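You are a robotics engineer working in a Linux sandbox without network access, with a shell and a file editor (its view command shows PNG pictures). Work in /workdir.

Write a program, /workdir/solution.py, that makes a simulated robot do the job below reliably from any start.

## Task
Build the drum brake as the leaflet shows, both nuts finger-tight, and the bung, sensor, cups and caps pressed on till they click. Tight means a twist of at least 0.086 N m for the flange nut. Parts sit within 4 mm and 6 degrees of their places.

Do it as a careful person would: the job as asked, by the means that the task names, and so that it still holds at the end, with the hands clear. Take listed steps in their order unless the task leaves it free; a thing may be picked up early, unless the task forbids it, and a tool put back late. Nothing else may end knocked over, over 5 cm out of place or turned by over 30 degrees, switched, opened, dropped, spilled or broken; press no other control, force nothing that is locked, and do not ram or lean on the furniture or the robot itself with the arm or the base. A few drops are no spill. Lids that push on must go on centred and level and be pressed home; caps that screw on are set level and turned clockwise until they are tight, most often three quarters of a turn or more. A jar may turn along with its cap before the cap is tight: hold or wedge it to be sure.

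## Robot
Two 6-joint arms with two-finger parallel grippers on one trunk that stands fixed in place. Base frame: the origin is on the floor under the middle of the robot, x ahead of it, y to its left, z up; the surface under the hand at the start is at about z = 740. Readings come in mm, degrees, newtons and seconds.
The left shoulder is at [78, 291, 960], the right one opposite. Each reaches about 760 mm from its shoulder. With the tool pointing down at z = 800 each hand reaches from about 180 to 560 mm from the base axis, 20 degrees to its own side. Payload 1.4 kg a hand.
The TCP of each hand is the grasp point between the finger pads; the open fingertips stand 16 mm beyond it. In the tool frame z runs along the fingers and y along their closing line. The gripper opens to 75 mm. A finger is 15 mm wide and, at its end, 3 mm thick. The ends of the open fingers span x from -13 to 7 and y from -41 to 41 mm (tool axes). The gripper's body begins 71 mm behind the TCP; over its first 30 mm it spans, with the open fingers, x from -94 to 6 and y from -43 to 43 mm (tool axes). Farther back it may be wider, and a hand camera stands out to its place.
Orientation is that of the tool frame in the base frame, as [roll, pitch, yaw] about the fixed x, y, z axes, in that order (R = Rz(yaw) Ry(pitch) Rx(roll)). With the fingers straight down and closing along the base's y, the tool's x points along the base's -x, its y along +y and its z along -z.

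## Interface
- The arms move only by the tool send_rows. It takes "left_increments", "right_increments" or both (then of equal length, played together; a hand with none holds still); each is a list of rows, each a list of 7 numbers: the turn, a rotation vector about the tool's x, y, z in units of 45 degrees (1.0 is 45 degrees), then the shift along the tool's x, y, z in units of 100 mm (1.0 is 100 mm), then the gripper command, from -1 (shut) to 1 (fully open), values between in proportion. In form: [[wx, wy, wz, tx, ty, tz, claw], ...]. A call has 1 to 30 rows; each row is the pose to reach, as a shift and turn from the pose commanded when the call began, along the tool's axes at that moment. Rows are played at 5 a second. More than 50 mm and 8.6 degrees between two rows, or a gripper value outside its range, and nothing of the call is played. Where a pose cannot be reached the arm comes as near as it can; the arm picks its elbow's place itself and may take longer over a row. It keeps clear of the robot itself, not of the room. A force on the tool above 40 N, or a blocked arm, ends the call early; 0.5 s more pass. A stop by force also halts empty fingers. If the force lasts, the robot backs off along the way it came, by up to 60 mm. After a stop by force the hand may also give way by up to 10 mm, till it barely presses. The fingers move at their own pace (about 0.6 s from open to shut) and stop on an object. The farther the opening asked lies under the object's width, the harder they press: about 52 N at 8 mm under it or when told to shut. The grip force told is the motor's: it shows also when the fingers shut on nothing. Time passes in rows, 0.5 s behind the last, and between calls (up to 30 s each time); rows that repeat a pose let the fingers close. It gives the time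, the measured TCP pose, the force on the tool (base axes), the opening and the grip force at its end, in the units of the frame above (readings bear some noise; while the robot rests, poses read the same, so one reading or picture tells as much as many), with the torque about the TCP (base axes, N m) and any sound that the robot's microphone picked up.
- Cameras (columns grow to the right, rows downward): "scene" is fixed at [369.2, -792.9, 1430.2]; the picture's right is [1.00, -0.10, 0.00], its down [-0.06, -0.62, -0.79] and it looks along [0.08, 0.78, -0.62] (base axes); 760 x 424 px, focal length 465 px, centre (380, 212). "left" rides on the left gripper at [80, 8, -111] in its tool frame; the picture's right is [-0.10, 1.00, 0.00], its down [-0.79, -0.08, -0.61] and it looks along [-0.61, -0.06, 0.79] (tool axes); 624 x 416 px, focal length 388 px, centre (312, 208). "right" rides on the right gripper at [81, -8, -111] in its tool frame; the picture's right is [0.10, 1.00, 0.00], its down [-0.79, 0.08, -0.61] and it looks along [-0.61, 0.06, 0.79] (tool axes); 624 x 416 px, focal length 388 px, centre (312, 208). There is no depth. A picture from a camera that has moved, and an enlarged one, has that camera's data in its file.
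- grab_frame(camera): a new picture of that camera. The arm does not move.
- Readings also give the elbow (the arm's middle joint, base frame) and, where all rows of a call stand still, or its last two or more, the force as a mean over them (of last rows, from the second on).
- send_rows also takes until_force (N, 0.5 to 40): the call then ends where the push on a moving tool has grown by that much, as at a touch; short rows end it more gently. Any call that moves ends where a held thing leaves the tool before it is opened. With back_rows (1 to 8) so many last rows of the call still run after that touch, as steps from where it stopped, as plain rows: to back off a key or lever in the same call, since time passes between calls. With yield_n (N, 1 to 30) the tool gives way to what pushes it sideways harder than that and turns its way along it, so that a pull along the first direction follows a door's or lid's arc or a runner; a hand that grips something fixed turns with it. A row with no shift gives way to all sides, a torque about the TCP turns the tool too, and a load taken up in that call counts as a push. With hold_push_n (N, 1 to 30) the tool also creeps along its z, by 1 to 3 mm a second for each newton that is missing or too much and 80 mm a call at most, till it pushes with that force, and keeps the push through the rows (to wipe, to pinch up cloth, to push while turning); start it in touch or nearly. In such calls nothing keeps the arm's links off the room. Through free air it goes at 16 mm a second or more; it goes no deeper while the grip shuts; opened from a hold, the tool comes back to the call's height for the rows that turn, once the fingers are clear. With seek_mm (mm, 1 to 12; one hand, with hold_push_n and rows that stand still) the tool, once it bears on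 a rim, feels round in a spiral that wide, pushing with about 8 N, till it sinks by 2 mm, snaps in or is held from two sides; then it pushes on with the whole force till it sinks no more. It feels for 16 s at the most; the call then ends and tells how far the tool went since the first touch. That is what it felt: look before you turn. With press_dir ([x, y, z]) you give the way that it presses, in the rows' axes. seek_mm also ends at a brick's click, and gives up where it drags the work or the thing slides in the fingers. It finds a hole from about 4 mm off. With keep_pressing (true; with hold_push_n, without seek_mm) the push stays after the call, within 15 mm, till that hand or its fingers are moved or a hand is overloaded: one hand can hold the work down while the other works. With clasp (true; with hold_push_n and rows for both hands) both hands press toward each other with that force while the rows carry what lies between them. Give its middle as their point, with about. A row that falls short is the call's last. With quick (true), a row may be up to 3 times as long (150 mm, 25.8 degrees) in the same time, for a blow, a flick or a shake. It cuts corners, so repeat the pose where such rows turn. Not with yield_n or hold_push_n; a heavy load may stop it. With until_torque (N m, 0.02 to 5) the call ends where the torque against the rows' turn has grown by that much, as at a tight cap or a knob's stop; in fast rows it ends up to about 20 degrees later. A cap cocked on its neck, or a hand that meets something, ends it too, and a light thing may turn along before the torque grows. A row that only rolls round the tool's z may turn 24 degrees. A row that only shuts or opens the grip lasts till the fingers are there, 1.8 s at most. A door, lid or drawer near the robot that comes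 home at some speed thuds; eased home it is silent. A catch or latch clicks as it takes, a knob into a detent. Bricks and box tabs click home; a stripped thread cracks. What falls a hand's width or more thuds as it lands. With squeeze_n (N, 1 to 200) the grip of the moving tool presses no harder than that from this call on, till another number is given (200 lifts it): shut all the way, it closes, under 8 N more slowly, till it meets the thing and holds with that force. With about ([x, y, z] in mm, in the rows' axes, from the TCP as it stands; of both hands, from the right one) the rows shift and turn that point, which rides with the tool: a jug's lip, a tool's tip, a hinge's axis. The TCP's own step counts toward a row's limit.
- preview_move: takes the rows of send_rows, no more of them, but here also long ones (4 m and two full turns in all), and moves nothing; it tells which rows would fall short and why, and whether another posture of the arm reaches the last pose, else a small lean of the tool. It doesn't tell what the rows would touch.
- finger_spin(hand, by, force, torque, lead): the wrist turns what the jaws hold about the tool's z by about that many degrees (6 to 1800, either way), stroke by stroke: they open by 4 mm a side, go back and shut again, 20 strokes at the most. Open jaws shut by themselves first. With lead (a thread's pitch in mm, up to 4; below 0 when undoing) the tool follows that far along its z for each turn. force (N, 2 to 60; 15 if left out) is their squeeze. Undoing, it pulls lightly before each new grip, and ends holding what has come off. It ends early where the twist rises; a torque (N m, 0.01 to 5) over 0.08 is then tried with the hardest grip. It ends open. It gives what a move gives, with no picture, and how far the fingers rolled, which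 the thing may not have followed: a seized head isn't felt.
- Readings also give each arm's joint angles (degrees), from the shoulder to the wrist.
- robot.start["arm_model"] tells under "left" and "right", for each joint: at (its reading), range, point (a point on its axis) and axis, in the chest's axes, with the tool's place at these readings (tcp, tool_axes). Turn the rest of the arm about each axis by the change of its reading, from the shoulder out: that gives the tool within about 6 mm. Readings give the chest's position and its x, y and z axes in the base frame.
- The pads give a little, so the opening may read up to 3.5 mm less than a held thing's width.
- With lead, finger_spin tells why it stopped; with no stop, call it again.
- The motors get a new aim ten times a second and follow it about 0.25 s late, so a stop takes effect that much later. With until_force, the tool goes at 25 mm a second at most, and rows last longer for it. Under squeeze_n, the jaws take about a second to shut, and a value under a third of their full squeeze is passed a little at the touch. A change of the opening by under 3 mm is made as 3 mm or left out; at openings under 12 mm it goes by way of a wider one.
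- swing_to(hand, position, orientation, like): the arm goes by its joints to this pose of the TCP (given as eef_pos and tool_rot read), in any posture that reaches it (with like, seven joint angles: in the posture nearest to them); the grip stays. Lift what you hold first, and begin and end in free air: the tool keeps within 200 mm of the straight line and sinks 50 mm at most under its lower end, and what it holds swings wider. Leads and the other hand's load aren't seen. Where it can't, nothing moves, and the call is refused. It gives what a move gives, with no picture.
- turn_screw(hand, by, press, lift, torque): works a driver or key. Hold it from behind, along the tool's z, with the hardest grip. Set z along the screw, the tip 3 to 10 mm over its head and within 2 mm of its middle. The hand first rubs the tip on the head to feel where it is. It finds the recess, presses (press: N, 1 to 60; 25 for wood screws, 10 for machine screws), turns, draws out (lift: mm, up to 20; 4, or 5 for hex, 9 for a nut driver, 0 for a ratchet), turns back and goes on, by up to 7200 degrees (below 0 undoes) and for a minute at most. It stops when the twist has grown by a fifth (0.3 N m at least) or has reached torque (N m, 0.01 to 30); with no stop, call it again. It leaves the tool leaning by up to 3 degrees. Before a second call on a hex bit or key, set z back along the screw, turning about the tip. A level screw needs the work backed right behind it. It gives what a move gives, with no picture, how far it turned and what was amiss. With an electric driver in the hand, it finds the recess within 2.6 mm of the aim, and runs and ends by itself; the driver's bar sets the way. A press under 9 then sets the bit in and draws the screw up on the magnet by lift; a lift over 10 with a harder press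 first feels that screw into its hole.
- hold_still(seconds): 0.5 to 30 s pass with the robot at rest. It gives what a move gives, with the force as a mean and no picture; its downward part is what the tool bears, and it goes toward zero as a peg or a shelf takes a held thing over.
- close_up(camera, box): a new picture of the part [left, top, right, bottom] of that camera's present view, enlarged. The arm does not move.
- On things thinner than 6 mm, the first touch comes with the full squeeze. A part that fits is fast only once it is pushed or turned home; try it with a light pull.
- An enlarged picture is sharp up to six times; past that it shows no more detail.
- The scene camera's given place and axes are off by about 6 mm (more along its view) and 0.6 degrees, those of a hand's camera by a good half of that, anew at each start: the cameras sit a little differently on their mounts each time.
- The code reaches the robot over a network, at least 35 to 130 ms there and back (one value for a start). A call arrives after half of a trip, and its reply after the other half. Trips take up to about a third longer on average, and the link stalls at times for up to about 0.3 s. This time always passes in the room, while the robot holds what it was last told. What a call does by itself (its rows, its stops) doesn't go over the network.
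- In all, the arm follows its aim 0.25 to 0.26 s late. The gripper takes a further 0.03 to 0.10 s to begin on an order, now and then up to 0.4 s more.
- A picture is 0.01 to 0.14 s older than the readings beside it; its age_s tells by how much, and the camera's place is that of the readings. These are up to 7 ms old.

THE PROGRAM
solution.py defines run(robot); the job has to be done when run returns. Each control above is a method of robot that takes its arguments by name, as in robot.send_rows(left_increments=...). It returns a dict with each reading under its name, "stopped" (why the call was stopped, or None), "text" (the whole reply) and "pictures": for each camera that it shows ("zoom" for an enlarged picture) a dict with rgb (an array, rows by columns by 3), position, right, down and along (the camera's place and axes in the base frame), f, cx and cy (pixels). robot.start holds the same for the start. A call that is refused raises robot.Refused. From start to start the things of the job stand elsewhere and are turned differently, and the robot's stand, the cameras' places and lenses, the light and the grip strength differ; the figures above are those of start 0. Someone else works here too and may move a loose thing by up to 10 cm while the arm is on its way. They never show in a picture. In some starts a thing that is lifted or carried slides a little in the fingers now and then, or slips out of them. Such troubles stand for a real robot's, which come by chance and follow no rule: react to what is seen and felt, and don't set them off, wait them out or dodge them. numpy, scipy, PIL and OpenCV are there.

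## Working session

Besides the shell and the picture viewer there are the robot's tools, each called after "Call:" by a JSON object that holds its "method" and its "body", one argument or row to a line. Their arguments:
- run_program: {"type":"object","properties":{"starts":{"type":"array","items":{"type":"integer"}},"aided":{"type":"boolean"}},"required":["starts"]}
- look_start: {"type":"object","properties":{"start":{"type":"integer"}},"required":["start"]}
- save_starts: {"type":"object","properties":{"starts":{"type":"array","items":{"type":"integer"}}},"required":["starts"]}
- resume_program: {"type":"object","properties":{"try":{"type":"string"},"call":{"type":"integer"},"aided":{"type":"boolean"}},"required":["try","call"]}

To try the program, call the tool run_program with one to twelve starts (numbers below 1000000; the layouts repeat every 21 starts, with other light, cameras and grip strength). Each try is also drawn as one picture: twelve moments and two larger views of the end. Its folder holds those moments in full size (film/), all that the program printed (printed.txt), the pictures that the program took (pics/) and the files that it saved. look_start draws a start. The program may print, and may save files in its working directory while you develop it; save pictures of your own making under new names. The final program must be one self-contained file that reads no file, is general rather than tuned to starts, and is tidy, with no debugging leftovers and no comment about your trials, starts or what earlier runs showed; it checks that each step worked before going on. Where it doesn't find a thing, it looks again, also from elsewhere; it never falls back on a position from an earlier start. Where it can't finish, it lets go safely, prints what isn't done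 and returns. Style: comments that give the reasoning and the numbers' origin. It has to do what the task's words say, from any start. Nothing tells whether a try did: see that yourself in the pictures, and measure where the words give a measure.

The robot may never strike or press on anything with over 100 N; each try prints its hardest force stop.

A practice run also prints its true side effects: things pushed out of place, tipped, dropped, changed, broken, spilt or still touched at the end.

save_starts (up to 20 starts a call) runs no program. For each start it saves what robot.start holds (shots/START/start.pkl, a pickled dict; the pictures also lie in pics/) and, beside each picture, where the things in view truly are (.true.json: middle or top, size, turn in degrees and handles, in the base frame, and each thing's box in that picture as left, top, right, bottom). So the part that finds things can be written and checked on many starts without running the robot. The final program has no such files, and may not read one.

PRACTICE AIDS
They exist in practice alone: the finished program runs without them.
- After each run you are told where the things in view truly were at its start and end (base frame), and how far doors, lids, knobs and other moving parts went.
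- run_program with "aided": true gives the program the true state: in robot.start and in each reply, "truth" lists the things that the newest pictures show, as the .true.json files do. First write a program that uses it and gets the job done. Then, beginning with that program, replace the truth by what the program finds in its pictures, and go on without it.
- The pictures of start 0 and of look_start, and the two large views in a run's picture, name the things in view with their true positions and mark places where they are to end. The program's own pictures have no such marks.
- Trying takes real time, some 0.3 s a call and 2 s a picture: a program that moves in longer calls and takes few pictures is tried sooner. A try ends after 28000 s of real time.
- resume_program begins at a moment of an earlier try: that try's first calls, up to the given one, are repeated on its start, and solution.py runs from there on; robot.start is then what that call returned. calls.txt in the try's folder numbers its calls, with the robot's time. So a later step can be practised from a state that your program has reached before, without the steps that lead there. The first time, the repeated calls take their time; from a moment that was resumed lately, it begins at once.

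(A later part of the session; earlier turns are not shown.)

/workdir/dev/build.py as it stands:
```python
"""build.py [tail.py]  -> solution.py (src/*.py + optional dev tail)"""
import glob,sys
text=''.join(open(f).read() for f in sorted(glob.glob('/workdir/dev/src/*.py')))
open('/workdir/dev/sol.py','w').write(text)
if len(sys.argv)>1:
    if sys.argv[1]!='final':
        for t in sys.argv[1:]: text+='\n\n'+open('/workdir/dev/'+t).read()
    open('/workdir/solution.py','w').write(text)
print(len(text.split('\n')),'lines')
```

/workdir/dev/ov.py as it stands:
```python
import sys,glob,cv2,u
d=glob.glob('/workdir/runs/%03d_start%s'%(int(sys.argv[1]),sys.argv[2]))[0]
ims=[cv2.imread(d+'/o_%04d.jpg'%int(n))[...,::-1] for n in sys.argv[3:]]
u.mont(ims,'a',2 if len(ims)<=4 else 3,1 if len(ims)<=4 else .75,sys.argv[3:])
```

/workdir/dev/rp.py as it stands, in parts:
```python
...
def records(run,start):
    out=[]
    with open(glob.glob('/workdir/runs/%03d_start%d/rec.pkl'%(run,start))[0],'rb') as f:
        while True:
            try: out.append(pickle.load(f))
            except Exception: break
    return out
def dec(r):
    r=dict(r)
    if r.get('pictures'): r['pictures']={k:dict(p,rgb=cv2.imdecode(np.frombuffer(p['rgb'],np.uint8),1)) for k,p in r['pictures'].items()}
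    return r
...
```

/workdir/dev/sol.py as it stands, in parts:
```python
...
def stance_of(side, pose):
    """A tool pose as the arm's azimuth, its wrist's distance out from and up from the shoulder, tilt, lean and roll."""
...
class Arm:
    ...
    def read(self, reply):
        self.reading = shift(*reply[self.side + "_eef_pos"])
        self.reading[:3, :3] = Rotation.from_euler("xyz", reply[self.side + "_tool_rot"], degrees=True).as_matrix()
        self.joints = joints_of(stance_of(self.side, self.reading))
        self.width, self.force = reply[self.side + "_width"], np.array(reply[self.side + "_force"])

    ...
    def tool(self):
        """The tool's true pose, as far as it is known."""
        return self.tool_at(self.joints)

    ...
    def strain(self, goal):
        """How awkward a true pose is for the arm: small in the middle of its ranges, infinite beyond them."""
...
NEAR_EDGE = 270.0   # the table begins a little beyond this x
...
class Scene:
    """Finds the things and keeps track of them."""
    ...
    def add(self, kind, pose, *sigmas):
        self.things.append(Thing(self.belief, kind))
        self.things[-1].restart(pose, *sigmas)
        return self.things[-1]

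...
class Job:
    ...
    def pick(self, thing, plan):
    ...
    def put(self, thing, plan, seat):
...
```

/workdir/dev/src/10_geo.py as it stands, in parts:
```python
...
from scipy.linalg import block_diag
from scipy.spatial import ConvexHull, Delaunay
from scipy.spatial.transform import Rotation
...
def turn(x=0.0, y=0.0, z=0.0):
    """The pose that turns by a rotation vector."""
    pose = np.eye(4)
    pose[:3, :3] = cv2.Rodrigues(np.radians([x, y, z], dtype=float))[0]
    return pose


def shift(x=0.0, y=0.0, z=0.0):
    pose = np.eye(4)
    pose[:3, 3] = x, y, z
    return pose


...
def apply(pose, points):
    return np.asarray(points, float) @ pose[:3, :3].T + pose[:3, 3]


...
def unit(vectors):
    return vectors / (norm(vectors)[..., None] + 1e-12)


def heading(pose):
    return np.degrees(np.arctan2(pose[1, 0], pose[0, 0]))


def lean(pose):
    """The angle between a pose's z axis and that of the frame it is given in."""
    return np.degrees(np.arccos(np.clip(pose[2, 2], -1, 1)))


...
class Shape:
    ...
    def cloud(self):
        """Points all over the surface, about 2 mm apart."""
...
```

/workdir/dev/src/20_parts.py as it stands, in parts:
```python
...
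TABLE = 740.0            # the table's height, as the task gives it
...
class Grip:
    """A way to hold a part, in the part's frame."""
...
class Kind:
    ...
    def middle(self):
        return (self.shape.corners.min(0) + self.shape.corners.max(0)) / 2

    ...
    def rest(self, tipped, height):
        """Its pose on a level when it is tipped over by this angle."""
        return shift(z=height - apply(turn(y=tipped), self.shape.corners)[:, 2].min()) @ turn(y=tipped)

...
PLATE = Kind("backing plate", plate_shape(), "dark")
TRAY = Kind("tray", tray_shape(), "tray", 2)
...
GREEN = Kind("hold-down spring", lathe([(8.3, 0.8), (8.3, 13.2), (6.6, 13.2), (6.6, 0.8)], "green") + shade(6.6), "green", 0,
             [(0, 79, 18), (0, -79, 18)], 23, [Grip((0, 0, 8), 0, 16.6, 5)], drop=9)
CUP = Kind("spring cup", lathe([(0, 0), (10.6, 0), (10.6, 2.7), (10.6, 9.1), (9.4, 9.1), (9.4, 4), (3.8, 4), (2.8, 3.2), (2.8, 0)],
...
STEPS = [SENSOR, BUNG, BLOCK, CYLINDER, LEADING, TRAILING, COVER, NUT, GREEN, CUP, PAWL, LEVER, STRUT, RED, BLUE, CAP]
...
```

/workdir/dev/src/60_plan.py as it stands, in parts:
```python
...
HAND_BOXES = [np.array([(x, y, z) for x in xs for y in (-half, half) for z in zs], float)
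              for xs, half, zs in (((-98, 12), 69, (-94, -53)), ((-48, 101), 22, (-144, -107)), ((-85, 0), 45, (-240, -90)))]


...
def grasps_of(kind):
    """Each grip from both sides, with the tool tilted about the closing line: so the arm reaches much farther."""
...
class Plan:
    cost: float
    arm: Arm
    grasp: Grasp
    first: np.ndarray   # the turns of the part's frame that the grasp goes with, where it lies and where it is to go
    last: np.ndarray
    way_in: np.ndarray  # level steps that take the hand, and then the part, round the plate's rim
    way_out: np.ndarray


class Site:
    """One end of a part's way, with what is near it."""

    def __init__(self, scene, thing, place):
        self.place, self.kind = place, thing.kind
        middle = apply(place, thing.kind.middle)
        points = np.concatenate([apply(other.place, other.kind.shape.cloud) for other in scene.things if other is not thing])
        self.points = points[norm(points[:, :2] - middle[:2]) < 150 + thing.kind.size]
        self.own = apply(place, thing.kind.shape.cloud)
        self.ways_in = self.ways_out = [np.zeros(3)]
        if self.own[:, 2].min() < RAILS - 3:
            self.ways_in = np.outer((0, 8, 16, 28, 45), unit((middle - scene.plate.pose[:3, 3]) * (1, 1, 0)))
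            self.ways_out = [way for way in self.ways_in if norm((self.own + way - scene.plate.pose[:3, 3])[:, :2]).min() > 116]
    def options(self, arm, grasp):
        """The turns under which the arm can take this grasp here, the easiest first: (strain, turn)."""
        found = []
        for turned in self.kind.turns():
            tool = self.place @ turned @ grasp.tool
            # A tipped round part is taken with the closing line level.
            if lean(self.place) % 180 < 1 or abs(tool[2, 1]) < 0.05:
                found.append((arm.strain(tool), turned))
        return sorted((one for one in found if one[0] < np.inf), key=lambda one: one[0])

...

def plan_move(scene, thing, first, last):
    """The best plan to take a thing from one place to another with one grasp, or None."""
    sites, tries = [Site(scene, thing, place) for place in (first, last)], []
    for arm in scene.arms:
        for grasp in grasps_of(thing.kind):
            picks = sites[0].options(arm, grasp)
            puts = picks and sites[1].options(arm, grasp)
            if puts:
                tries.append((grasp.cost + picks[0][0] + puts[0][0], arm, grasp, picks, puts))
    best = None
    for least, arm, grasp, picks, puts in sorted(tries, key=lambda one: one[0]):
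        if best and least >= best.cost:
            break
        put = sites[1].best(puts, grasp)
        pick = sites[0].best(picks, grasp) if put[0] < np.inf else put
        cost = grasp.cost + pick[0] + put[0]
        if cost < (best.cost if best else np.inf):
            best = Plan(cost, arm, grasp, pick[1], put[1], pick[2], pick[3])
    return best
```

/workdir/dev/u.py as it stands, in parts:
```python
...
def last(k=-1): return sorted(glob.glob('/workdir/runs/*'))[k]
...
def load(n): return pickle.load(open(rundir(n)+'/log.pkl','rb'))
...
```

```bash
cd /workdir; cat runs/026_start1/log.txt | cut -c1-200
```

```text
#### ckpt call 397 step 9 t 0 cpu 0
===== 9 hold-down spring
plan hold-down spring [ 561.4 -247.9  739.2] 0 right cost 3.1 lean 52 w17 in 0 out 0 (array([51.8, -5.9, -4.7]), array([44.2, 30.7, 27.6]))
398  travel l by [-166.9  348.3   87.4] miss [-3.7 -2.5  0.4] 0.7 f[ 2.1  0.1 -0.7] w23.0
399  travel r by [ 260.5  126.0 -127.8] miss [2.7 2.1 9.4] 1.0 f[0.3 0.8 0.0] w25.2
    see hold-down  q0.79 moved [-6.9 -3.1 -3.7  0.1  0.6 -0.2]
401  glide r by [ -8.7  -5.3 -43.1] miss [ 0.6 -0.4  1.3] 0.2 f[-0.7  1.8  1.3] w25.2
    see hold-down  q0.61 moved [ 1.5  1.3 -0.1  0.0  0.0 -0.3]
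403  glide r by [  0.9   1.8 -17.2] miss [-0.2 -0.8 -1.5] 0.2 f[-1.5 -0.9  1.6] w25.2 {'until_force': 9.0}
404  glide r by [0.2 0.7 0.8] miss [ 1.1 -0.5 -0.5] 0.1 f[-0.5  0.5  0.3] w25.2
405  send r [ 551.8 -249.8  758.2] r-6 tz0.02 f[-0.2 -0.4  0.6] w15.1
406  glide r by [ 0.0  0.0 40.0] miss [ 0.0  0.5 -0.7] 0.2 f[ 0.8  0.2 -1.6] w15.1
    see hold-down  q0.75 moved [ 2.8  0.8  1.7 -0.5 -3.1 -0.6]
409  travel r by [-22.2 363.3  46.1] miss [ 1.3  2.0 11.3] 1.1 f[-0.3  0.0 -0.4] w15.1
    see backing pl q0.64 moved [ 4.0 -0.3  2.2  0.2 -0.7 -0.2]
    see hold-down  q0.79
      OFF [-1.7  3.0 47.8 -0.3 -0.3  0.1]
411  glide r by [  1.7  -3.0 -20.8] miss [ 0.7 -0.4  0.3] 0.3 f[0.0 0.2 0.9] w15.1
    see backing pl q0.77 moved [ 0.1 -0.8  1.1  0.1  0.1 -0.1]
    see hold-down  q0.65
      OFF [ 0.4  0.7 25.9 -1.0 -0.3  0.0]
413  wriggle r by [-0.4 -0.7 -7.9] miss [1.0 2.2 0.5] 0.8 f[-2.8 -1.6  0.0] w15.1
    see backing pl q0.79 moved [-0.4 -0.9 -0.1 -0.0  0.1 -0.0]
    see hold-down  q0.69
      OFF [ 1.4  3.3 18.7 -0.6 -0.8 -0.4]
415  glide r by [-1.4 -3.3 -7.7] miss [0.5 2.5 0.4] 0.4 f[3.5 4.2 0.0] w15.1 {'until_force': 12}
416  wriggle r by [-0.5 -2.6 -4.4] miss [0.4 1.8 1.7] 0.8 f[ 3.6  3.5 -0.4] w15.1
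    see backing pl q0.75
    see hold-down  q0.67
      OFF [ 0.1  2.7  8.8  0.5 -1.3  0.2]
    see backing pl q0.72
    see hold-down  q0.63
      OFF [ 0.1  2.9  8.8  0.6 -1.3  0.4]
419  send r [528.8 115.6 812.2] r29 tz-0.01 f[2.2 1.2 0.4] w24.5
420  glide r by [ 0.0  0.0 45.0] miss [-1.9 -5.4 -4.7] 1.4 f[ 0.7  0.9 -0.3] w24.5
    see backing pl q0.75 moved [-0.3  0.9  0.8  0.2  0.0  0.1]
    see hold-down  q0.51 moved [ 0.3 -1.5 -1.7 -0.1  0.4 -0.9]
      OFF [ 0.3  1.4 -1.6  0.6 -0.9 -0.4]
===== True [array([ 0.3,  1.4, -1.6,  0.6, -0.9, -0.4])]
#### ckpt call 421 step 10 t 930.1 cpu 4
===== 10 hold-down spring
plan hold-down spring [ 616.5 -241.3  739.2] -0 right cost 1.4 lean 28 w17 in 0 out 0 (array([27.7,  4.6,  8.6]), array([18.8, 21.1, 46.5]))
422  travel r by [  83.6 -352.1  -44.1] miss [ 4.0  4.8 11.8] 1.1 f[ 0.5 -0.1  1.3] w24.5
    see hold-down  q0.72 moved [-4.0  0.8 -1.0  0.0 -0.1 -1.5]
424  glide r by [ -8.1  -4.0 -42.8] miss [ 0.3  0.4 -0.9] 0.5 f[-3.7  0.0  0.5] w24.5
    see hold-down  q0.65 moved [ 1.0 -0.8 -0.9 -0.1 -0.0 -0.2]
426  glide r by [  0.7  -1.2 -15.7] miss [0.3 0.2 0.5] 0.3 f[0.0 0.3 1.4] w24.5 {'until_force': 9.0}
427  glide r by [-0.2 -0.1 -0.8] miss [-0.8 -0.2 -1.2] 0.1 f[-0.4  0.1  0.8] w24.5
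428  glide r by [0.4 0.1 0.6] miss [ 0.2 -0.1 -1.2] 0.1 f[-5.1 -0.3  2.1] w24.5
429  glide r by [0.1 0.1 0.9] miss [1.5 0.2 0.6] 0.3 f[-2.5 -0.3  0.3] w24.5
430  send r [ 608.4 -242.7  759.9] r6 tz0.01 f[3.2 0.6 0.0] w15.8
431  glide r by [ 0.0  0.0 40.0] miss [-1.0 -0.1 -3.0] 0.1 f[-1.5  0.1 -0.2] w15.8
    see hold-down  q0.67 moved [ 1.5  0.8 -0.3 -0.4 -0.2  0.0]
433  travel r by [-75.8 201.2  49.8] miss [1.2 1.5 8.9] 1.0 f[ 0.5  0.4 -0.1] w15.8
    see backing pl q0.68 moved [ 0.4  1.0  0.9  0.4 -0.1  0.3]
    see hold-down  q0.75
      OFF [ 0.8  1.2 47.4 -0.4 -0.9 -0.3]
435  glide r by [ -0.9  -1.2 -20.4] miss [0.7 0.9 0.1] 0.1 f[-2.4 -0.5  0.1] w15.8
    see backing pl q0.72
    see hold-down  q0.74
      OFF [ 0.2  1.2 27.2 -0.3 -1.0 -0.4]
437  wriggle r by [-0.2 -1.2 -9.2] miss [ 0.6 -0.9 -0.5] 0.3 f[-2.8 -0.9 -0.3] w15.8
    see backing pl q0.74 moved [-0.2  0.7  0.9  0.2 -0.0  0.1]
    see hold-down  q0.73
      OFF [ 0.8 -1.1 16.7 -0.2 -1.3 -0.3]
439  glide r by [-0.8  1.1 -5.7] miss [-0.4 -0.5  0.3] 0.1 f[ 1.1 -0.4  0.9] w15.8 {'until_force': 12}
440  wriggle r by [ 0.4  0.5 -4.3] miss [0.4 0.2 0.8] 0.0 f[-3.1 -0.7 -1.4] w15.8
    see backing pl q0.75
    see hold-down  q0.63
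      OFF [ 0.5  0.2  7.6 -0.3 -1.3 -0.3]
    see backing pl q0.75
    see hold-down  q0.64
      OFF [ 0.5  0.4  7.5 -0.4 -1.3 -0.4]
443  send r [531.4 -41.8 815.9] r45 tz0.03 f[0.5 0.0 1.0] w24.8
444  glide r by [ 0.0  0.0 45.0] miss [ 0.4  0.2 -4.1] 0.2 f[-3.3 -2.8 -0.5] w24.8
    see backing pl q0.72
    see hold-down  q0.73 moved [ 0.1 -1.4 -1.4  1.3  0.3 -0.1]
      OFF [ 0.6 -0.9 -1.3  0.9 -1.0 -0.4]
===== True [array([ 0.6, -0.9, -1.3,  0.9, -1.0, -0.4])]
#### ckpt call 445 step 11 t 958.7 cpu 7
===== 11 spring cup
plan spring cup [ 444.6 -272.2  740.0] 0 right cost 2.4 lean 48 w21 in 0 out 0 (array([47.9, -4.1, -3.7]), array([45.7, 16.4, 15.3]))
446  travel r by [ -95.7 -230.5  -54.9] miss [3.6 3.5 6.5] 1.2 f[0.3 0.3 0.6] w28.8
    see spring cup q0.76 moved [-7.9  0.1 -2.1 -0.1  0.5 -0.7]
448  glide r by [-11.0  -3.3 -38.6] miss [-0.8 -0.2 -1.7] 0.2 f[0.8 0.2 1.6] w28.8
    see spring cup q0.64 moved [-2.3  0.3  0.1 -0.1  0.0 -1.1]
450  glide r by [ -1.5   0.6 -11.1] miss [-0.4  0.4 -0.1] 0.2 f[-0.1 -0.7  1.3] w28.8 {'until_force': 9.0}
451  send r [ 429.3 -270.4  759.5] r-6 tz0.04 f[-1.2 -0.4  1.0] w20.9
452  glide r by [ 0.0  0.0 40.0] miss [-1.4 -0.2 -0.9] 0.1 f[-0.1 -0.3 -2.0] w20.9
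    see spring cup q0.64 moved [-0.8  0.0 -0.2 -0.3  0.5 -0.1]
454  travel r by [ 99.3 387.4  46.5] miss [2.4 0.8 9.5] 0.9 f[-3.0 -1.5 -1.0] w20.9
    see backing pl q0.61 moved [ 3.1  0.7  2.8  0.2 -0.6 -0.1]
    see spring cup q0.84 moved [-0.0  0.1  0.9 -0.3  7.1  0.2]
      OFF [ 0.1  0.3 32.5 -6.4  3.0  0.0]
456  glide r by [ -1.0  -2.4 -20.5] miss [ 0.0 -0.6 -2.8] 0.5 f[ 3.8  3.8 -0.5] w20.9
    see backing pl q0.60 moved [-2.4  1.5 -0.8  0.0  0.3  0.4]
    see spring cup q0.71 moved [-1.4 -2.8  0.2  0.1  0.2 -1.3]
      OFF [ 1.4 -5.0 11.4 -0.3 -0.5 -0.4]
458  wriggle r by [-1.5  5.0 -7.4] miss [1.1 0.9 6.0] 0.3 f[-4.5 -3.9  4.4] w20.9
    see backing pl q0.71 moved [-1.8  0.0 -1.1 -0.1  0.2  0.2]
    see spring cup q0.71 moved [-0.2 -0.5  0.0  0.1  0.0  1.4]
      OFF [ 2.6  0.3 11.3  0.0 -0.6 -0.1]
460  glide r by [-2.6 -0.4 11.7] miss [-1.7 -0.5 -5.9] 0.4 f[ 2.8  2.1 -1.3] w20.9
461  glide r by [ 1.8  0.5 -4.0] miss [-1.9 -0.8  1.6] 0.2 f[-1.7 -1.3  0.8] w20.9
    see backing pl q0.66 moved [-1.4  0.4 -0.6 -0.1  0.2  0.2]
    see spring cup q0.71 moved [-0.2 -0.3  0.0 -0.0  0.0 -0.8]
      OFF [-0.6 -1.6 15.4 -0.2 -0.3  0.1]
463  wriggle r by [  0.6   1.6 -11.4] miss [2.7 2.9 4.6] 1.0 f[-0.3 -1.0  3.5] w20.9
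    see backing pl q0.70 moved [-1.5  0.3 -1.1 -0.1  0.2  0.1]
    see spring cup q0.68 moved [-0.2 -0.1 -0.9  0.2  0.6  0.1]
      OFF [ 4.2  2.6  9.1  0.2 -0.6  0.1]
465  glide r by [-4.2 -2.7 14.0] miss [-2.4 -1.7 -8.0] 1.0 f[ 3.2  2.3 -1.4] w20.9
466  glide r by [ 2.6  2.0 -1.9] miss [-0.2  0.0  3.9] 0.3 f[-2.4 -2.9  0.2] w20.9
    see backing pl q0.42 moved [ 3.1 -1.5  1.4  0.0 -0.4 -0.4]
    see spring cup q0.60 moved [ 1.6  4.3 -1.1 -0.2  7.4  1.0]
      OFF [-1.6  5.9 15.0 -6.8  3.9  0.5]
468  wriggle r by [  0.3  -8.0 -12.6] miss [ 0.9  0.2 10.8] 2.1 f[-5.4 -3.7 22.3] w20.9
    see backing pl q0.14
    see spring cup q0.62 moved [ 0.6  1.1  0.0 -0.6  0.4  0.3]
      OFF [ 1.2  1.4 14.8  0.2  1.4  0.4]
470  glide r by [-1.2 -1.4  8.2] miss [ 1.0  0.7 -4.9] 0.6 f[-0.3  0.3 10.6] w20.9
471  glide r by [-1.2 -0.9 -5.2] miss [1.0 0.3 4.8] 0.5 f[-3.9 -2.2 20.6] w20.9
    see backing pl q0.72 moved [-2.7 -1.9 -4.3 -0.4  0.6  0.0]
    see spring cup q0.67 moved [ 2.2  2.0  0.3 -1.2  0.7 -0.4]
      OFF [ 5.5  3.7 23.2 -0.0 -0.7 -0.1]
473  wriggle r by [ -5.5  -3.8 -19.2] miss [ 3.1  3.3 19.0] 1.4 f[-2.0 -2.1 11.0] w20.9 STOP stopped in row 7 (right hand): the force on the tool passed its limit at 42 N (the readings are from after 
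    see backing pl q0.65 moved [-4.6  0.0 -4.0 -0.3  0.7  0.4]
    see spring cup q0.66
      OFF [ 7.7  3.2 28.0  1.6 -1.4  0.4]
475  glide r by [-6.6 -3.2 -4.3] miss [0.4 3.9 2.7] 1.8 f[-1.3  1.3  8.5] w20.9
476  glide r by [ -0.7  -4.3 -13.2] miss [ 0.7  3.0 11.7] 1.0 f[-5.8 -1.7 27.6] w20.9
    see backing pl q0.81 moved [-2.2 -2.9 -5.0 -0.5  0.6 -0.2]
    see spring cup q0.68
      OFF [ 1.9  5.6 30.7  2.9 -1.0  0.4]
478  wriggle r by [ -1.5  -4.9 -25.7] miss [ 1.4  5.9 24.5] 3.4 f[-2.0 -0.9 14.3] w20.9 STOP stopped in row 7 (right hand): the force on the tool passed its limit at 43 N (the readings are from after 
    see backing pl q0.68 moved [-1.8  1.7  0.7  0.1  0.2  0.4]
    see spring cup q0.69
      OFF [ 3.4  5.0 28.3  3.0  1.0 -0.4]
480  glide r by [-3.3 -4.4 -4.6] miss [-0.3  3.3 -0.4] 1.2 f[1.2 2.8 9.1] w20.9
481  glide r by [ 0.3 -3.6 -9.9] miss [-1.8  4.2 10.5] 1.5 f[-3.6 -0.3 23.5] w20.9
    see backing pl q0.00
    see spring cup q0.70
      OFF [-2.0  4.6 23.8  2.5  0.5  0.0]
483  wriggle r by [  1.9  -3.9 -19.2] miss [ 0.7  5.3 20.0] 3.5 f[-3.3 -1.4 12.8] w20.9 STOP stopped in row 7 (right hand): the force on the tool passed its limit at 42 N (the readings are from after 
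    see backing pl q0.65 moved [-2.5 -0.3 -2.7 -0.2  0.4  0.2]
    see spring cup q0.67
      OFF [ 2.7  6.0 27.6  3.0  1.5 -0.2]
485  glide r by [-2.8 -5.4 -3.9] miss [-0.2  3.4  0.4] 1.4 f[-0.5  3.3  8.5] w20.9
486  glide r by [  0.3  -3.7 -21.7] miss [-0.7  4.9 23.5] 0.8 f[-2.4 -2.7  2.9] w20.9 STOP stopped in row 3 (right hand): the force on the tool changed by as much as was asked; the commanded pose now 
487  wriggle r by [  0.6  -4.6 -27.2] miss [ 0.2  3.4 18.6] 2.6 f[-9.1 -6.7 30.8] w20.9
    see backing pl q0.20
    see spring cup q0.69
      OFF [-0.1  3.8 16.9  1.8  1.7  0.2]
489  send r [524.1 110.6 840.1] r8 tz-0.34 f[0.0 2.7 6.6] w20.9
490  send r [523.4 108.6 839.3] r9 tz0.00 f[ 2.6  2.4 -1.3] w20.9
    see backing pl q0.68 moved [ 0.8 -1.3 -1.1 -0.1  0.0 -0.2]
    see spring cup q0.69
      OFF [-0.9  2.2 23.5  0.4  0.1  0.4]
492  send r [522.4 108.0 838.9] r10 tz-0.03 f[-0.3 -0.6 -0.4] w28.8
493  glide r by [ 0.0  0.0 45.0] miss [ 0.2 -1.4 -1.4] 0.5 f[ 3.4  1.4 -0.7] w28.8
494  send r [521.8 106.0 881.9] r10 tz-0.02 f[ 1.7  1.1 -1.2] w17.6
495  glide r by [  2.6   7.5 -50.3] miss [ 1.5 -1.9  5.4] 0.3 f[-4.4 -4.8 10.9] w17.6
    see backing pl q0.00
    see spring cup q0.72 moved [-2.7 -2.1 -7.6 -3.6  0.4 -0.4]
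      OFF [-0.5  2.7 -0.3 -2.6 -0.3  0.0]
497  glide r by [ -3.8   1.1 -23.0] miss [ 3.4 -3.6 13.9] 1.3 f[ -7.6 -11.6  33.1] w17.6
498  send r [527.0 109.9 832.4] r9 tz0.01 f[ -5.2 -10.1  33.6] w17.6
499  send r [526.1 109.7 831.1] r9 tz-0.10 f[-8.0 -9.6 32.6] w17.6
500  send r [525.2 109.1 829.4] r9 tz-0.18 f[-6.0 -7.6 33.9] w17.6
501  send r [524.0 109.4 830.7] r9 tz-0.18 f[-4.8 -7.2 36.2] w17.6
502  send r [526.1 109.6 841.2] r8 tz-0.07 f[-3.8 -4.1 13.4] w17.6 STOP stopped in row 2 (right hand): the force on the tool passed its limit at 41 N (the readings are from after the
503  send r [522.2 114.9 842.8] r9 tz-0.01 f[-1.8 -1.3  0.2] w17.6
504  glide r by [ 2.5 -0.4 10.4] miss [-1.2  1.3 -3.1] 0.3 f[ 0.3 -0.2 -0.9] w17.6
    see backing pl q0.00
    see spring cup q0.60 moved [-1.9 -0.3 -0.9 -1.6  1.3  0.1]
      OFF [-1.1  2.4 -0.3 -4.1  0.8  0.1]
===== False [array([-1.1,  2.4, -0.3, -4.1,  0.8,  0.1])]
```

```bash
cd /workdir/dev; python3 ov.py 26 1 455 457 459 462 464 467 469 472 505; sed -n 1,40p u.py
```

```text
import numpy as np, cv2, pickle, glob, os
def last(k=-1): return sorted(glob.glob('/workdir/runs/*'))[k]
def rundir(n): return glob.glob('/workdir/runs/%03d_*'%n)[0]
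def load(n): return pickle.load(open(rundir(n)+'/log.pkl','rb'))
def mont(ims,out='m',cols=2,scale=1,labels=None):
    ims=[cv2.resize(m,None,fx=scale,fy=scale,interpolation=cv2.INTER_AREA if scale<1 else cv2.INTER_CUBIC) if scale!=1 else m.copy() for m in ims]
    h=max(m.shape[0] for m in ims); w=max(m.shape[1] for m in ims)
    W=np.zeros((h*((len(ims)+cols-1)//cols),w*cols,3),np.uint8)
    for i,m in enumerate(ims):
        m=np.ascontiguousarray(m)
        if m.ndim==2: m=np.dstack([m]*3)
        if labels is not None: cv2.putText(m,str(labels[i]),(4,16),0,.5,(255,0,255),1,cv2.LINE_AA)
        W[(i//cols)*h:(i//cols)*h+m.shape[0],(i%cols)*w:(i%cols)*w+m.shape[1]]=m
    cv2.imwrite('/workdir/v/%s.png'%out,W[...,::-1])
```

View /workdir/v/a.png

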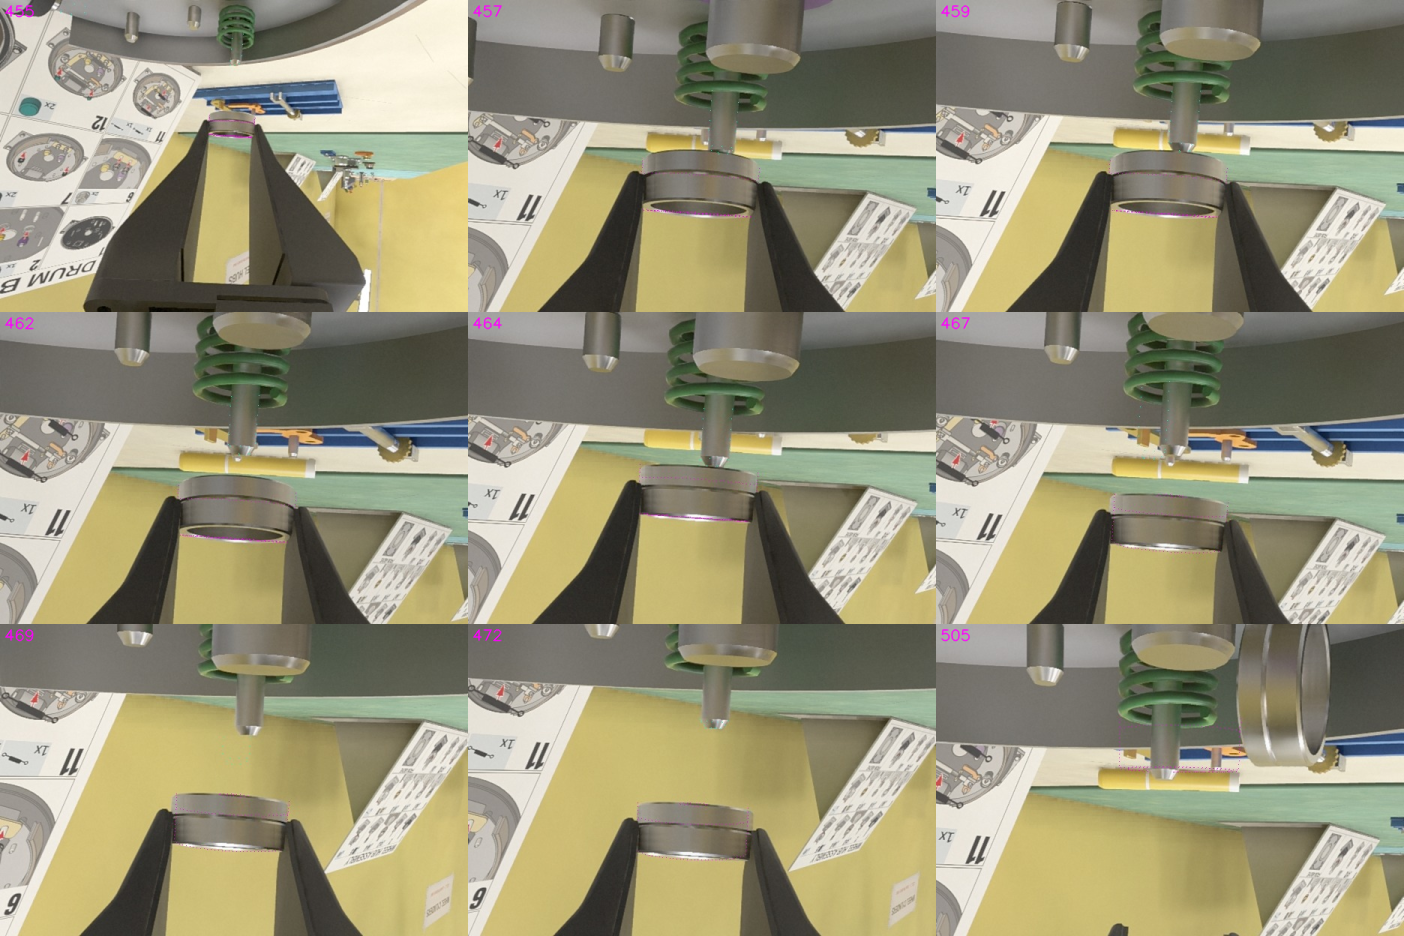

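```bash
cd /workdir; grep -l seek_mm runs/*/log.txt runs/*/calls.txt 2>/dev/null; grep -h -B3 -A4 "seek_mm" runs/01[4-9]*/log.txt | cut -c1-420 | head -70
```

```text
runs/013_start1/log.txt
```

```bash
cd /workdir; ls runs/026_start1/film; cat runs/026_start1/calls.txt | tail -50 | head -20 | cut -c1-160
```

```text
00_895s.png
01_895s.png
02_943s.png
03_943s.png
04_943s.png
05_943s.png
06_994s.png
07_994s.png
08_994s.png
09_994s.png
10_1023s.png
11_1023s.png
456 977.2 s send_rows
457 977.2 s close_up
458 979.9 s send_rows
459 980.0 s close_up
460 981.2 s send_rows
461 981.9 s send_rows
462 982.0 s close_up
463 984.6 s send_rows
464 984.6 s close_up
465 985.8 s send_rows
466 986.6 s send_rows
467 986.6 s close_up
468 989.3 s send_rows
469 989.3 s close_up
470 990.6 s send_rows
471 991.3 s send_rows
472 991.4 s close_up
473 993.6 s send_rows
474 993.7 s close_up
475 994.9 s send_rows
```

```bash
cd /workdir; grep -B6 -A8 "seek_mm" runs/013_start1/log.txt | cut -c1-520 | head -70
```

```text
114  glide l by [ 1.4 -0.9  0.4] miss [ 0.6 -0.3  2.8] 0.4 lag [-2.8  0.5 18.2] f[-1.6  1.3 -0.4] w16.6
115  glide l by [-0.6  0.3 -2.8] miss [-1.3  0.8 -0.7] 0.4 lag [-1.5 -0.5 19.0] f[ 0.5 -0.5  0.1] w16.6
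116  glide l by [ 1.3 -0.8  0.7] miss [ 0.4 -0.2  0.9] 0.3 lag [-1.7 -0.1 18.1] f[-2.3  0.8  0.6] w16.6
    see backing pl q0.70 n2466 moved [ 0.4 -0.3  0.2 -0.1 -0.0  0.0]
    see bung q0.71 n571 moved [-0.4  0.3  0.3 -0.0  0.2 -0.1]
118  glide l by [ 0.3 -0.3 -9.9] miss [ 0.4 -0.9  3.6] 0.4 lag [-2.1  0.6 14.5] f[-1.9  0.7  5.8] w16.6
119  send l [505.2  22.5 793.7] f[-4.3  2.8  7.2] w16.6 {'hold_push_n': 6, 'seek_mm': 3} TEXT the left tool went since the first touch: [0.3, 0.1, -1.8]
120  glide l by [ 0.1  2.3 -1.6] miss [ 0.2 -1.3  0.4] 0.6 lag [-0.3  1.3 -0.4] f[-2.7  0.3 12.0] w16.6
121  send l [504.5  24.8 786.2] f[-7.2  4.3 28.5] w16.6 {'hold_push_n': 30}
    see backing pl q0.08 n1904 moved [ 0.0  0.0 -0.0 -0.0  0.0  0.0]
    see bung q0.77 n560 moved [-0.2  0.2  0.2 -0.0  0.1 -0.0]
123  send l [505.8  23.1 793.6] f[-0.1  0.8  0.4] w26.3
124  glide l by [ 0.0  0.0 45.0] miss [  0.5   2.8 -29.0] 1.0 lag [-1.0  0.6 20.7] f[ 3.3 -2.6 -0.3] w26.3
    see backing pl q0.65 n2173 moved [ 0.1 -0.4  0.9 -0.0 -0.1  0.0]
    see bung q0.31 n429 moved [-0.0  0.0  0.0  0.0 -0.0  0.0]
```

View /workdir/runs/026_start1/film/07_994s.png

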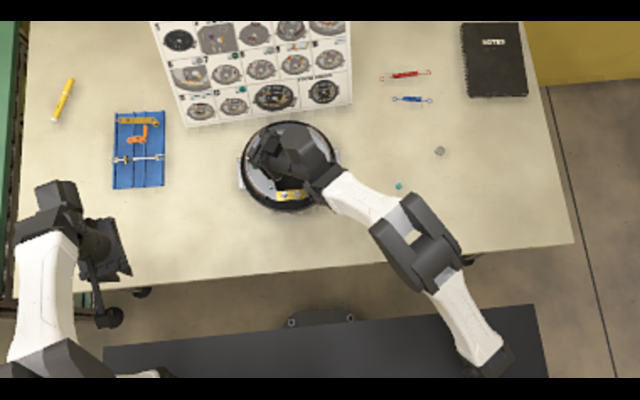

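```bash
cd /workdir/dev; ls -t *.py | head -30; grep -l plan_move *.py; cat t_plan.py 2>/dev/null | head -60
```

```text
sol.py
opt.py
x3.py
x2.py
dv.py
x1.py
t.py
ov.py
rec.py
p4.py
d7.py
d1.py
d9.py
d8.py
d6.py
d5.py
d4.py
d3.py
d2.py
rp.py
s1.py
t1.py
build.py
m_fix.py
l1.py
k5.py
k4.py
e6.py
m_small.py
e5.py
dv.py
p4.py
sol.py
```

```bash
cd /workdir/dev; cat p4.py; cat rp.py; cat t.py | head -30; ls ../runs; ls ../runs/011_start1 | head; ls ../runs/012_start11 2>/dev/null | head
```

```text
# plan all parts on the detected layouts
from d1 import *
K={k.name:k for k in STEPS+[TRAY]}
for s in map(int,sys.argv[1:]):
    ch,P=pickle.load(open('/tmp/d7_%d.pkl'%s,'rb'))
    class Rb: start=dec(records(11,s)[0][2])
    sc=Scene(Rb); sc.plate=sc.add(PLATE,P,np.eye(6))
    for n,p,a in ch: sc.add(K[n],p,np.eye(6))
    t0=time.time(); line=''
    for k in STEPS:
        for seat in k.seats:
            ts=[t for t in sc.things if t.kind is k and t.seat is None]
            if not ts: line+=' |'+k.name[:5]+' missing'; continue
            t=ts[0]; goal=P@shift(*seat)
            goal=goal@shift(z=k.drop); p=plan_move(sc,t,t.pose,goal,k is NUT); goal=P@shift(*seat) if not p else goal
            if p and p.cost<4.2 and k not in(COVER,GREEN): pass
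            elif p:
                a=stance_of(p.arm.side,t.pose@p.first@p.grasp.tool); b=stance_of(p.arm.side,goal@p.last@p.grasp.tool)
                line+=' |%s %s %.1f t%d r%d>%d'%(k.name[:5],p.arm.side[0],p.cost,round(180-lean(p.grasp.tool)),a[5],b[5])+(' slide%d'%norm(p.slide) if norm(p.slide) else '')
            else: line+=' |%s NONE(%d,%d,%d)'%(k.name[:5],*t.pose[:2,3],heading(t.pose))
            t.pose=P@shift(*seat); t.seat=seat
    print(s,'%.0fs'%(time.time()-t0),line,flush=True)
"""replay helpers"""
from sol import *
import pickle,glob,u,time
np.set_printoptions(suppress=True,precision=2,linewidth=200)
def records(run,start):
    out=[]
    with open(glob.glob('/workdir/runs/%03d_start%d/rec.pkl'%(run,start))[0],'rb') as f:
        while True:
            try: out.append(pickle.load(f))
            except Exception: break
    return out
def dec(r):
    r=dict(r)
    if r.get('pictures'): r['pictures']={k:dict(p,rgb=cv2.imdecode(np.frombuffer(p['rgb'],np.uint8),1)) for k,p in r['pictures'].items()}
    return r
def draw(pic,shape,pose,others=None,img=None,col=(255,0,255),scale=1,gamma=.7,most=400):
    if img is None:
        img=(255*(pic.rgb/255.)**gamma).astype(np.uint8)
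        if scale!=1: img=cv2.resize(img,None,fx=scale,fy=scale,interpolation=cv2.INTER_CUBIC)
    e=Edges(pic,shape,pose,others,most)
    for x,y in np.round((e.pixels+.5)*scale-.5).astype(int): img[y,x]=col
    return img
from rp import *
R=records(14,1)
def rd(r):
    p=shift(*r['left_eef_pos']); p[:3,:3]=Rotation.from_euler('xyz',r['left_tool_rot'],degrees=True).as_matrix(); return p
J=lambda p: joints_of(stance_of('left',p))
P=lambda j: pose_of('left',stance_at(j))
c=rd(R[0][2]); 
rows=[]
for n,kw,r in R[1:27]:
    if n!='send_rows': continue
    x=np.array(kw['left_increments'][-1]); c=c@from_twist(np.r_[x[3:6]*100,x[:3]*45])
    p=rd(r); j=J(p); F=np.array(r['left_force']); T=np.array(r['left_ft_torque'])
    tau=[]
    for s in np.eye(6)*.01:
        q=P(j+s); dp=(q[:3,3]-p[:3,3])/1000/np.radians(.01); dw=Rotation.from_matrix(q[:3,:3]@p[:3,:3].T).as_rotvec()/np.radians(.01)
        tau.append(dp@F+dw@T)
    ja=np.array(r['left_joint angles'])
    print('%.1f'%F[2],'tau',np.array(tau),'read',(ja-np.array(R[0][2]['left_joint angles']))[[0,1,3,4,5,6]],'cmd',J(c)-J(rd(R[0][2])))
002_start1
003_start9
004_start1
005_start9
006_start9
007_start4
008_start2
009_start9
010_start2
010_start9
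011_start0
011_start1
011_start10
011_start2
011_start3
011_start4
011_start5
011_start6
011_start7
011_start8
011_start9
012_start1
012_start4
013_start1
014_start1
015_start1
016_start1
017_start1
018_start1
019_start1
020_start1
021_start1
022_start1
023_start1
024_start1
025_start1
026_start1
calls.txt
film
film.png
pics
printed.txt
rec.pkl
solution.py
```

```bash
cd /workdir/dev; python3 - <<'EOF'
import re
p='src/60_plan.py'; s=open(p).read()
s=s.replace('''              for xs, half, zs in (((-98, 12), 69, (-94, -53)), ((-48, 101), 22, (-144, -107)), ((-85, 0), 45, (-240, -90)))]
''','''              for xs, half, zs in (((-98, 12), 69, (-94, -53)), ((-48, 106), 26, (-144, -100)), ((-85, 0), 45, (-240, -90)))]
SIGHT = unit(np.array([-80.0, 0, 127]))   # from the camera to the fingertips
DETOUR = 1.5                              # the cost of putting a thing down on its way
''')
s=s.replace('''    first: np.ndarray   # the turns''','''    goal: np.ndarray
    first: np.ndarray   # the turns''')
s=s.replace('''    """One end of a part's way, with what is near it."""

    def __init__(self, scene, thing, place):
        self.place, self.kind = place, thing.kind''','''    """One end of a part's way, with what is near it. A fine one needs a steep view and an arm that follows well."""

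    def __init__(self, scene, thing, place, fine):
        self.place, self.kind, self.fine = place, thing.kind, fine''')
s=s.replace('''                found.append((arm.strain(tool), turned))
''','''                flat = max(np.degrees(np.arccos(-tool[2, :3] @ SIGHT)) - 45, 0) / 10
                found.append((arm.strain(tool) + flat ** 2 if self.fine else arm.strain(tool) / 2, turned))
''')
s=s.replace('''def plan_move(scene, thing, first, last):
    """The best plan to take a thing from one place to another with one grasp, or None."""
    sites, tries = [Site(scene, thing, place) for place in (first, last)], []
    for arm in scene.arms:
        for grasp in grasps_of(thing.kind):
            picks = sites[0].options(arm, grasp)
            puts = picks and sites[1].options(arm, grasp)
            if puts:''','''def plan_move(scene, thing, first, last, fine, bound=np.inf):
    """The best plan to take a thing from one place to another with one grasp; None if there is none under the bound."""
    sites, tries = [Site(scene, thing, first, False), Site(scene, thing, last, fine)], []
    for arm in scene.arms:
        for grasp in grasps_of(thing.kind):
            puts = grasp.cost < bound and sites[1].options(arm, grasp)
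            picks = puts and grasp.cost + puts[0][0] < bound and sites[0].options(arm, grasp)
            if picks:''')
s=s.replace('''        if best and least >= best.cost:
            break
''','''        if least >= bound:
            break
''')
s=s.replace('''        if cost < (best.cost if best else np.inf):
            best = Plan(cost, arm, grasp, pick[1], put[1], pick[2], pick[3])
    return best
''','''        if cost < bound:
            best, bound = Plan(cost, arm, grasp, last, pick[1], put[1], pick[2], pick[3]), cost
    return best


def free_places(scene, thing):
    """Poses for a thing on the table in front of the plate, where both arms get at it: the roomiest for each heading."""
    kind = thing.kind
    others = KDTree(np.concatenate([apply(other.place, other.kind.shape.cloud[::5])[:, :2]
                                    for other in scene.things if other is not thing]))
    for yaw in (0, 45, -45, 90, -90) if kind.size > 20 else (0,):
        places = []
        for x, y in product(range(320, 441, 20), range(-160, 221, 20)):
            place = shift(x, y) @ turn(z=yaw) @ shift(*-kind.middle[:2]) @ kind.rest(0, TABLE)
            own = apply(place, kind.shape.corners)[:, :2]
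            room = others.query(np.r_[own, [(x, y)]])[0].min()
            if room > 15 and own[:, 0].min() > NEAR_EDGE + 30:
                places.append((min(room, 45) - abs(y) / 10 - abs(x - 370) / 10, place))
        if places:
            yield max(places, key=lambda one: one[0])[1]


def plan_step(scene, thing, seat):
    """The plan for a thing's next move: to its seat, or to a place from which it gets there much better."""
    best = plan_move(scene, thing, thing.pose, seat, True)
    bound = best.cost if best else np.inf
    # Flat parts stay on the tray's rails if they can: the fingertips get a better hold of them there.
    for place in free_places(scene, thing) if bound > DETOUR + 1 and not (best and thing.kind.in_tray) else ():
        second = plan_move(scene, thing, place, seat, True, bound - DETOUR)
        first = second and plan_move(scene, thing, thing.pose, place, False, 4 * (bound - DETOUR - second.cost))
        if first:
            best, bound = first, DETOUR + second.cost + first.cost / 4
            best.cost = bound
    return best
''')
open(p,'w').write(s)
p='src/10_geo.py'; s=open(p).read()
s=s.replace("ConvexHull, Delaunay","ConvexHull, Delaunay, KDTree"); open(p,'w').write(s)
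p='src/20_parts.py'; s=open(p).read()
s=s.replace("[Grip((0, 0, 8), 0, 16.6, 5)], drop=9)","[Grip((0, 0, 8), 0, 16.6, 4)], drop=2)"); open(p,'w').write(s)
EOF
python3 build.py; ls /tmp/d7_*; cat > p5.py <<'EOF'
# plan all parts on the detected layouts
from d1 import *
K={k.name:k for k in STEPS+[TRAY]}
for s in map(int,sys.argv[1:]):
    ch,P=pickle.load(open('/tmp/d7_%d.pkl'%s,'rb'))
    class Rb: start=dec(records(11,s)[0][2])
    sc=Scene(Rb); sc.plate=sc.add(PLATE,P,*[1]*6)
    for n,p,a in ch: sc.add(K[n],p,*[1]*6)
    t0=time.time(); line=''
    for k in STEPS:
        for seat in k.seats:
            ts=[t for t in sc.things if t.kind is k and t.seat is None]
            if not ts: line+=' |'+k.name[:5]+' missing'; continue
            goal=P@shift(*seat)@shift(z=k.drop)
            t1=time.time()
            p,t=min(((plan_step(sc,t,goal),t) for t in ts),key=lambda x:x[0].cost if x[0] else 99)
            line+=' |'+k.name.split()[-1 if 'spring ' in k.name or 'cap' in k.name else 0][:5]
            if p and p.goal is not goal:
                line+=' %s%d>'%(p.arm.side[0],round(180-lean(p.grasp.tool))); t.pose=p.goal; p=plan_step(sc,t,goal)
            if p:
                b=stance_of(p.arm.side,goal@p.last@p.grasp.tool)
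                line+=' %s%d c%.1f'%(p.arm.side[0],round(180-lean(p.grasp.tool)),p.cost)+('!' if p.goal is not goal else '')
            else: line+=' NONE(%d,%d,%d)'%(*t.pose[:2,3],heading(t.pose))
            if time.time()-t1>5: line+=' [%ds]'%(time.time()-t1)
            t.pose=P@shift(*seat); t.seat=seat
    print(s,'%.0fs'%(time.time()-t0),line,flush=True)
EOF
(python3 p5.py 0 1 2 3 4 > /tmp/a.txt 2>&1 &  python3 p5.py 5 6 7 8 9 10 > /tmp/b.txt 2>&1; wait; cat /tmp/a.txt /tmp/b.txt)
```

```text
1619 lines
/tmp/d7_0.pkl
/tmp/d7_1.pkl
/tmp/d7_10.pkl
/tmp/d7_2.pkl
/tmp/d7_3.pkl
/tmp/d7_4.pkl
/tmp/d7_5.pkl
/tmp/d7_6.pkl
/tmp/d7_7.pkl
/tmp/d7_8.pkl
/tmp/d7_9.pkl
0 116s  |senso l40> l16 c0.3 [12s] |bung l20 c1.1 |ancho l8 c0.7 |wheel l23 c5.2 |leadi l16 c1.1 |trail r16 c2.7 |cover l12 c3.2 |flang l8 c0.7 [9s] |flang r16> l12 c0.7 [10s] |hold- r4> l16 c2.3 [5s] |hold- r24 c4.6 |cup r0> l20 c1.9 [56s] |cup r20 c2.5 |pawl l32 c6.5 |handb l44 c14.2 |strut l14 c3.0 |red r28> l32 c7.7 |blue r20 c4.2 |cap l24 c5.9 |cap l36 c7.6
1 73s  |senso l12 c0.2 |bung l16 c0.8 |ancho l4 c0.6 |wheel l20 c3.7 |leadi l12 c1.4 |trail r16 c2.7 |cover l4 c2.1 |flang l8 c0.6 |flang l12 c0.7 |hold- r16> l16 c1.3 |hold- r24 c4.6 |cup r0> l16 c1.2 [43s] |cup r20 c3.1 |pawl l28 c4.0 |handb l40 c10.2 |strut l20 c2.6 |red NONE(759,-263,3) |blue r40> l12 c2.4 |cap r0> l24 c4.9 [5s] |cap r32 c7.8
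2 78s  |senso l12 c0.3 |bung l16 c0.7 |ancho l4 c0.6 |wheel l23 c3.4 |leadi l12 c1.2 |trail r16 c2.9 |cover l12 c3.3 |flang l8 c0.6 |flang l8 c0.9 |hold- l20 c2.3 |hold- r20 c3.8 |cup r0> l16 c1.1 [48s] |cup r16 c2.5 |pawl l32 c6.2 |handb l40 c10.9 |strut l20 c2.1 |red r44> l28 c6.1 [6s] |blue r20 c3.7 |cap l24 c4.6 |cap l32 c6.3
3 89s  |senso l12 c0.1 |bung l16 c0.6 |ancho l4 c0.6 |wheel l23 c3.2 |leadi l12 c2.1 |trail r16 c1.7 |cover l4 c2.6 |flang l4 c0.6 |flang l20 c1.5 |hold- r8> l12 c1.1 |hold- r20 c4.1 |cup r0> l16 c1.0 [33s] |cup r40> r16 c2.7 [19s] |pawl l20 c1.2 |handb l28 c4.1 |strut l20 c2.2 |red r48> l28 c6.1 |blue r48> l12 c2.3 [5s] |cap l24 c4.3 |cap r0> l32 c6.0
4 82s  |senso l12 c0.3 |bung l20 c0.9 |ancho l4 c0.8 |wheel l23 c3.7 |leadi l32> l12 c1.0 |trail r20 c2.2 |cover l4 c2.8 |flang l8 c0.6 |flang r16 c1.1 |hold- r0> l16 c1.3 |hold- r24 c4.7 |cup r0> l16 c1.2 [46s] |cup r20 c3.2 |pawl l24 c3.0 |handb l32 c7.1 |strut l20 c2.2 |red r24> l28 c6.4 [5s] |blue r40> l12 c2.4 |cap l24 c5.0 |cap l32 c6.6
5 73s  |senso l16 c0.6 |bung l16 c0.9 |ancho l4 c0.6 |wheel l23 c3.7 |leadi l12 c1.0 |trail r16 c1.4 |cover l4 c2.8 |flang l8 c0.6 |flang l12 c0.7 |hold- r0> l16 c1.3 |hold- r24 c4.3 |cup r0> l16 c1.2 [46s] |cup r20 c2.4 |pawl l20 c1.7 |handb l32 c5.5 |strut l17 c2.6 |red r48> l28 c6.5 |blue r20 c3.7 |cap l24 c4.9 |cap l32 c6.6
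6 95s  |senso l16 c0.3 |bung missing |ancho l4 c0.6 |wheel l23 c3.8 |leadi l12 c1.0 |trail r20 c2.1 |cover l20 c6.6 |flang l8 c0.6 |flang l12 c0.7 |hold- r0> l16 c1.5 |hold- r24 c5.4 |cup r0> l16 c1.3 [41s] |cup r24 c2.9 |pawl l20 c1.4 |handb l28 c4.7 |strut l17 c2.6 |red r48> l28 c6.7 |blue r36> l12 c2.4 |cap l24 c5.1 [14s] |cap r48> l32 c6.8 [18s]
7 88s  |senso l12 c0.3 |bung l20 c0.9 |ancho l4 c0.7 |wheel l23 c3.7 |leadi l12 c1.0 |trail r16 c1.5 |cover l8 c2.9 |flang l8 c0.6 [10s] |flang l32> l12 c0.7 [11s] |hold- r8> l16 c1.4 |hold- r20 c3.1 |cup r0> l16 c1.2 [38s] |cup r20 c2.4 |pawl l20 c2.2 |handb l28 c5.9 |strut l17 c2.7 |red r28> l28 c6.6 |blue r32> l12 c2.4 |cap l24 c5.1 |cap r28 c7.0
8 78s  |senso l12 c0.3 |bung l20 c0.9 |ancho l4 c0.7 |wheel l23 c3.7 |leadi l12 c1.0 |trail r16 c1.4 |cover l4 c2.8 |flang l8 c0.6 |flang l12 c0.7 |hold- r0> l16 c1.4 |hold- r24 c3.3 |cup r0> l16 c1.2 [50s] |cup r16 c2.1 |pawl l20 c1.5 |handb l28 c4.8 |strut l20 c2.4 |red r48> l28 c6.6 |blue r20 c3.5 |cap l24 c5.0 |cap l32 c6.8
9 84s  |senso l24 c2.5 |bung l20 c1.0 |ancho l8 c0.7 |wheel l23 c4.9 |leadi l12 c1.5 |trail r16 c1.7 |cover l12 c2.4 |flang l8 c0.6 |flang l12 c0.7 |hold- r0> l16 c2.0 [7s] |hold- r24 c4.3 |cup r0> l16 c1.7 [51s] |cup r20 c2.4 |pawl l28 c5.7 |handb l36 c10.7 |strut l17 c2.8 |red r24> l28 c7.4 |blue r20 c4.0 |cap l24 c5.7 |cap r32 c7.8
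10 94s  |senso r52> l12 c0.1 |bung l16 c0.5 |ancho l0 c0.6 |wheel l23 c2.8 |leadi l12 c1.0 |trail r16 c1.8 |cover l32 c11.3 |flang l4 c0.5 |flang l8 c0.6 |hold- r0> l12 c1.0 [5s] |hold- r20 c3.2 |cup r0> l12 c1.0 [61s] |cup r12 c2.4 |pawl l24 c3.6 |handb l36 c8.3 |strut l20 c2.1 |red r28> l28 c5.7 |blue r20 c3.6 |cap l24 c4.1 |cap r28 c7.0
```

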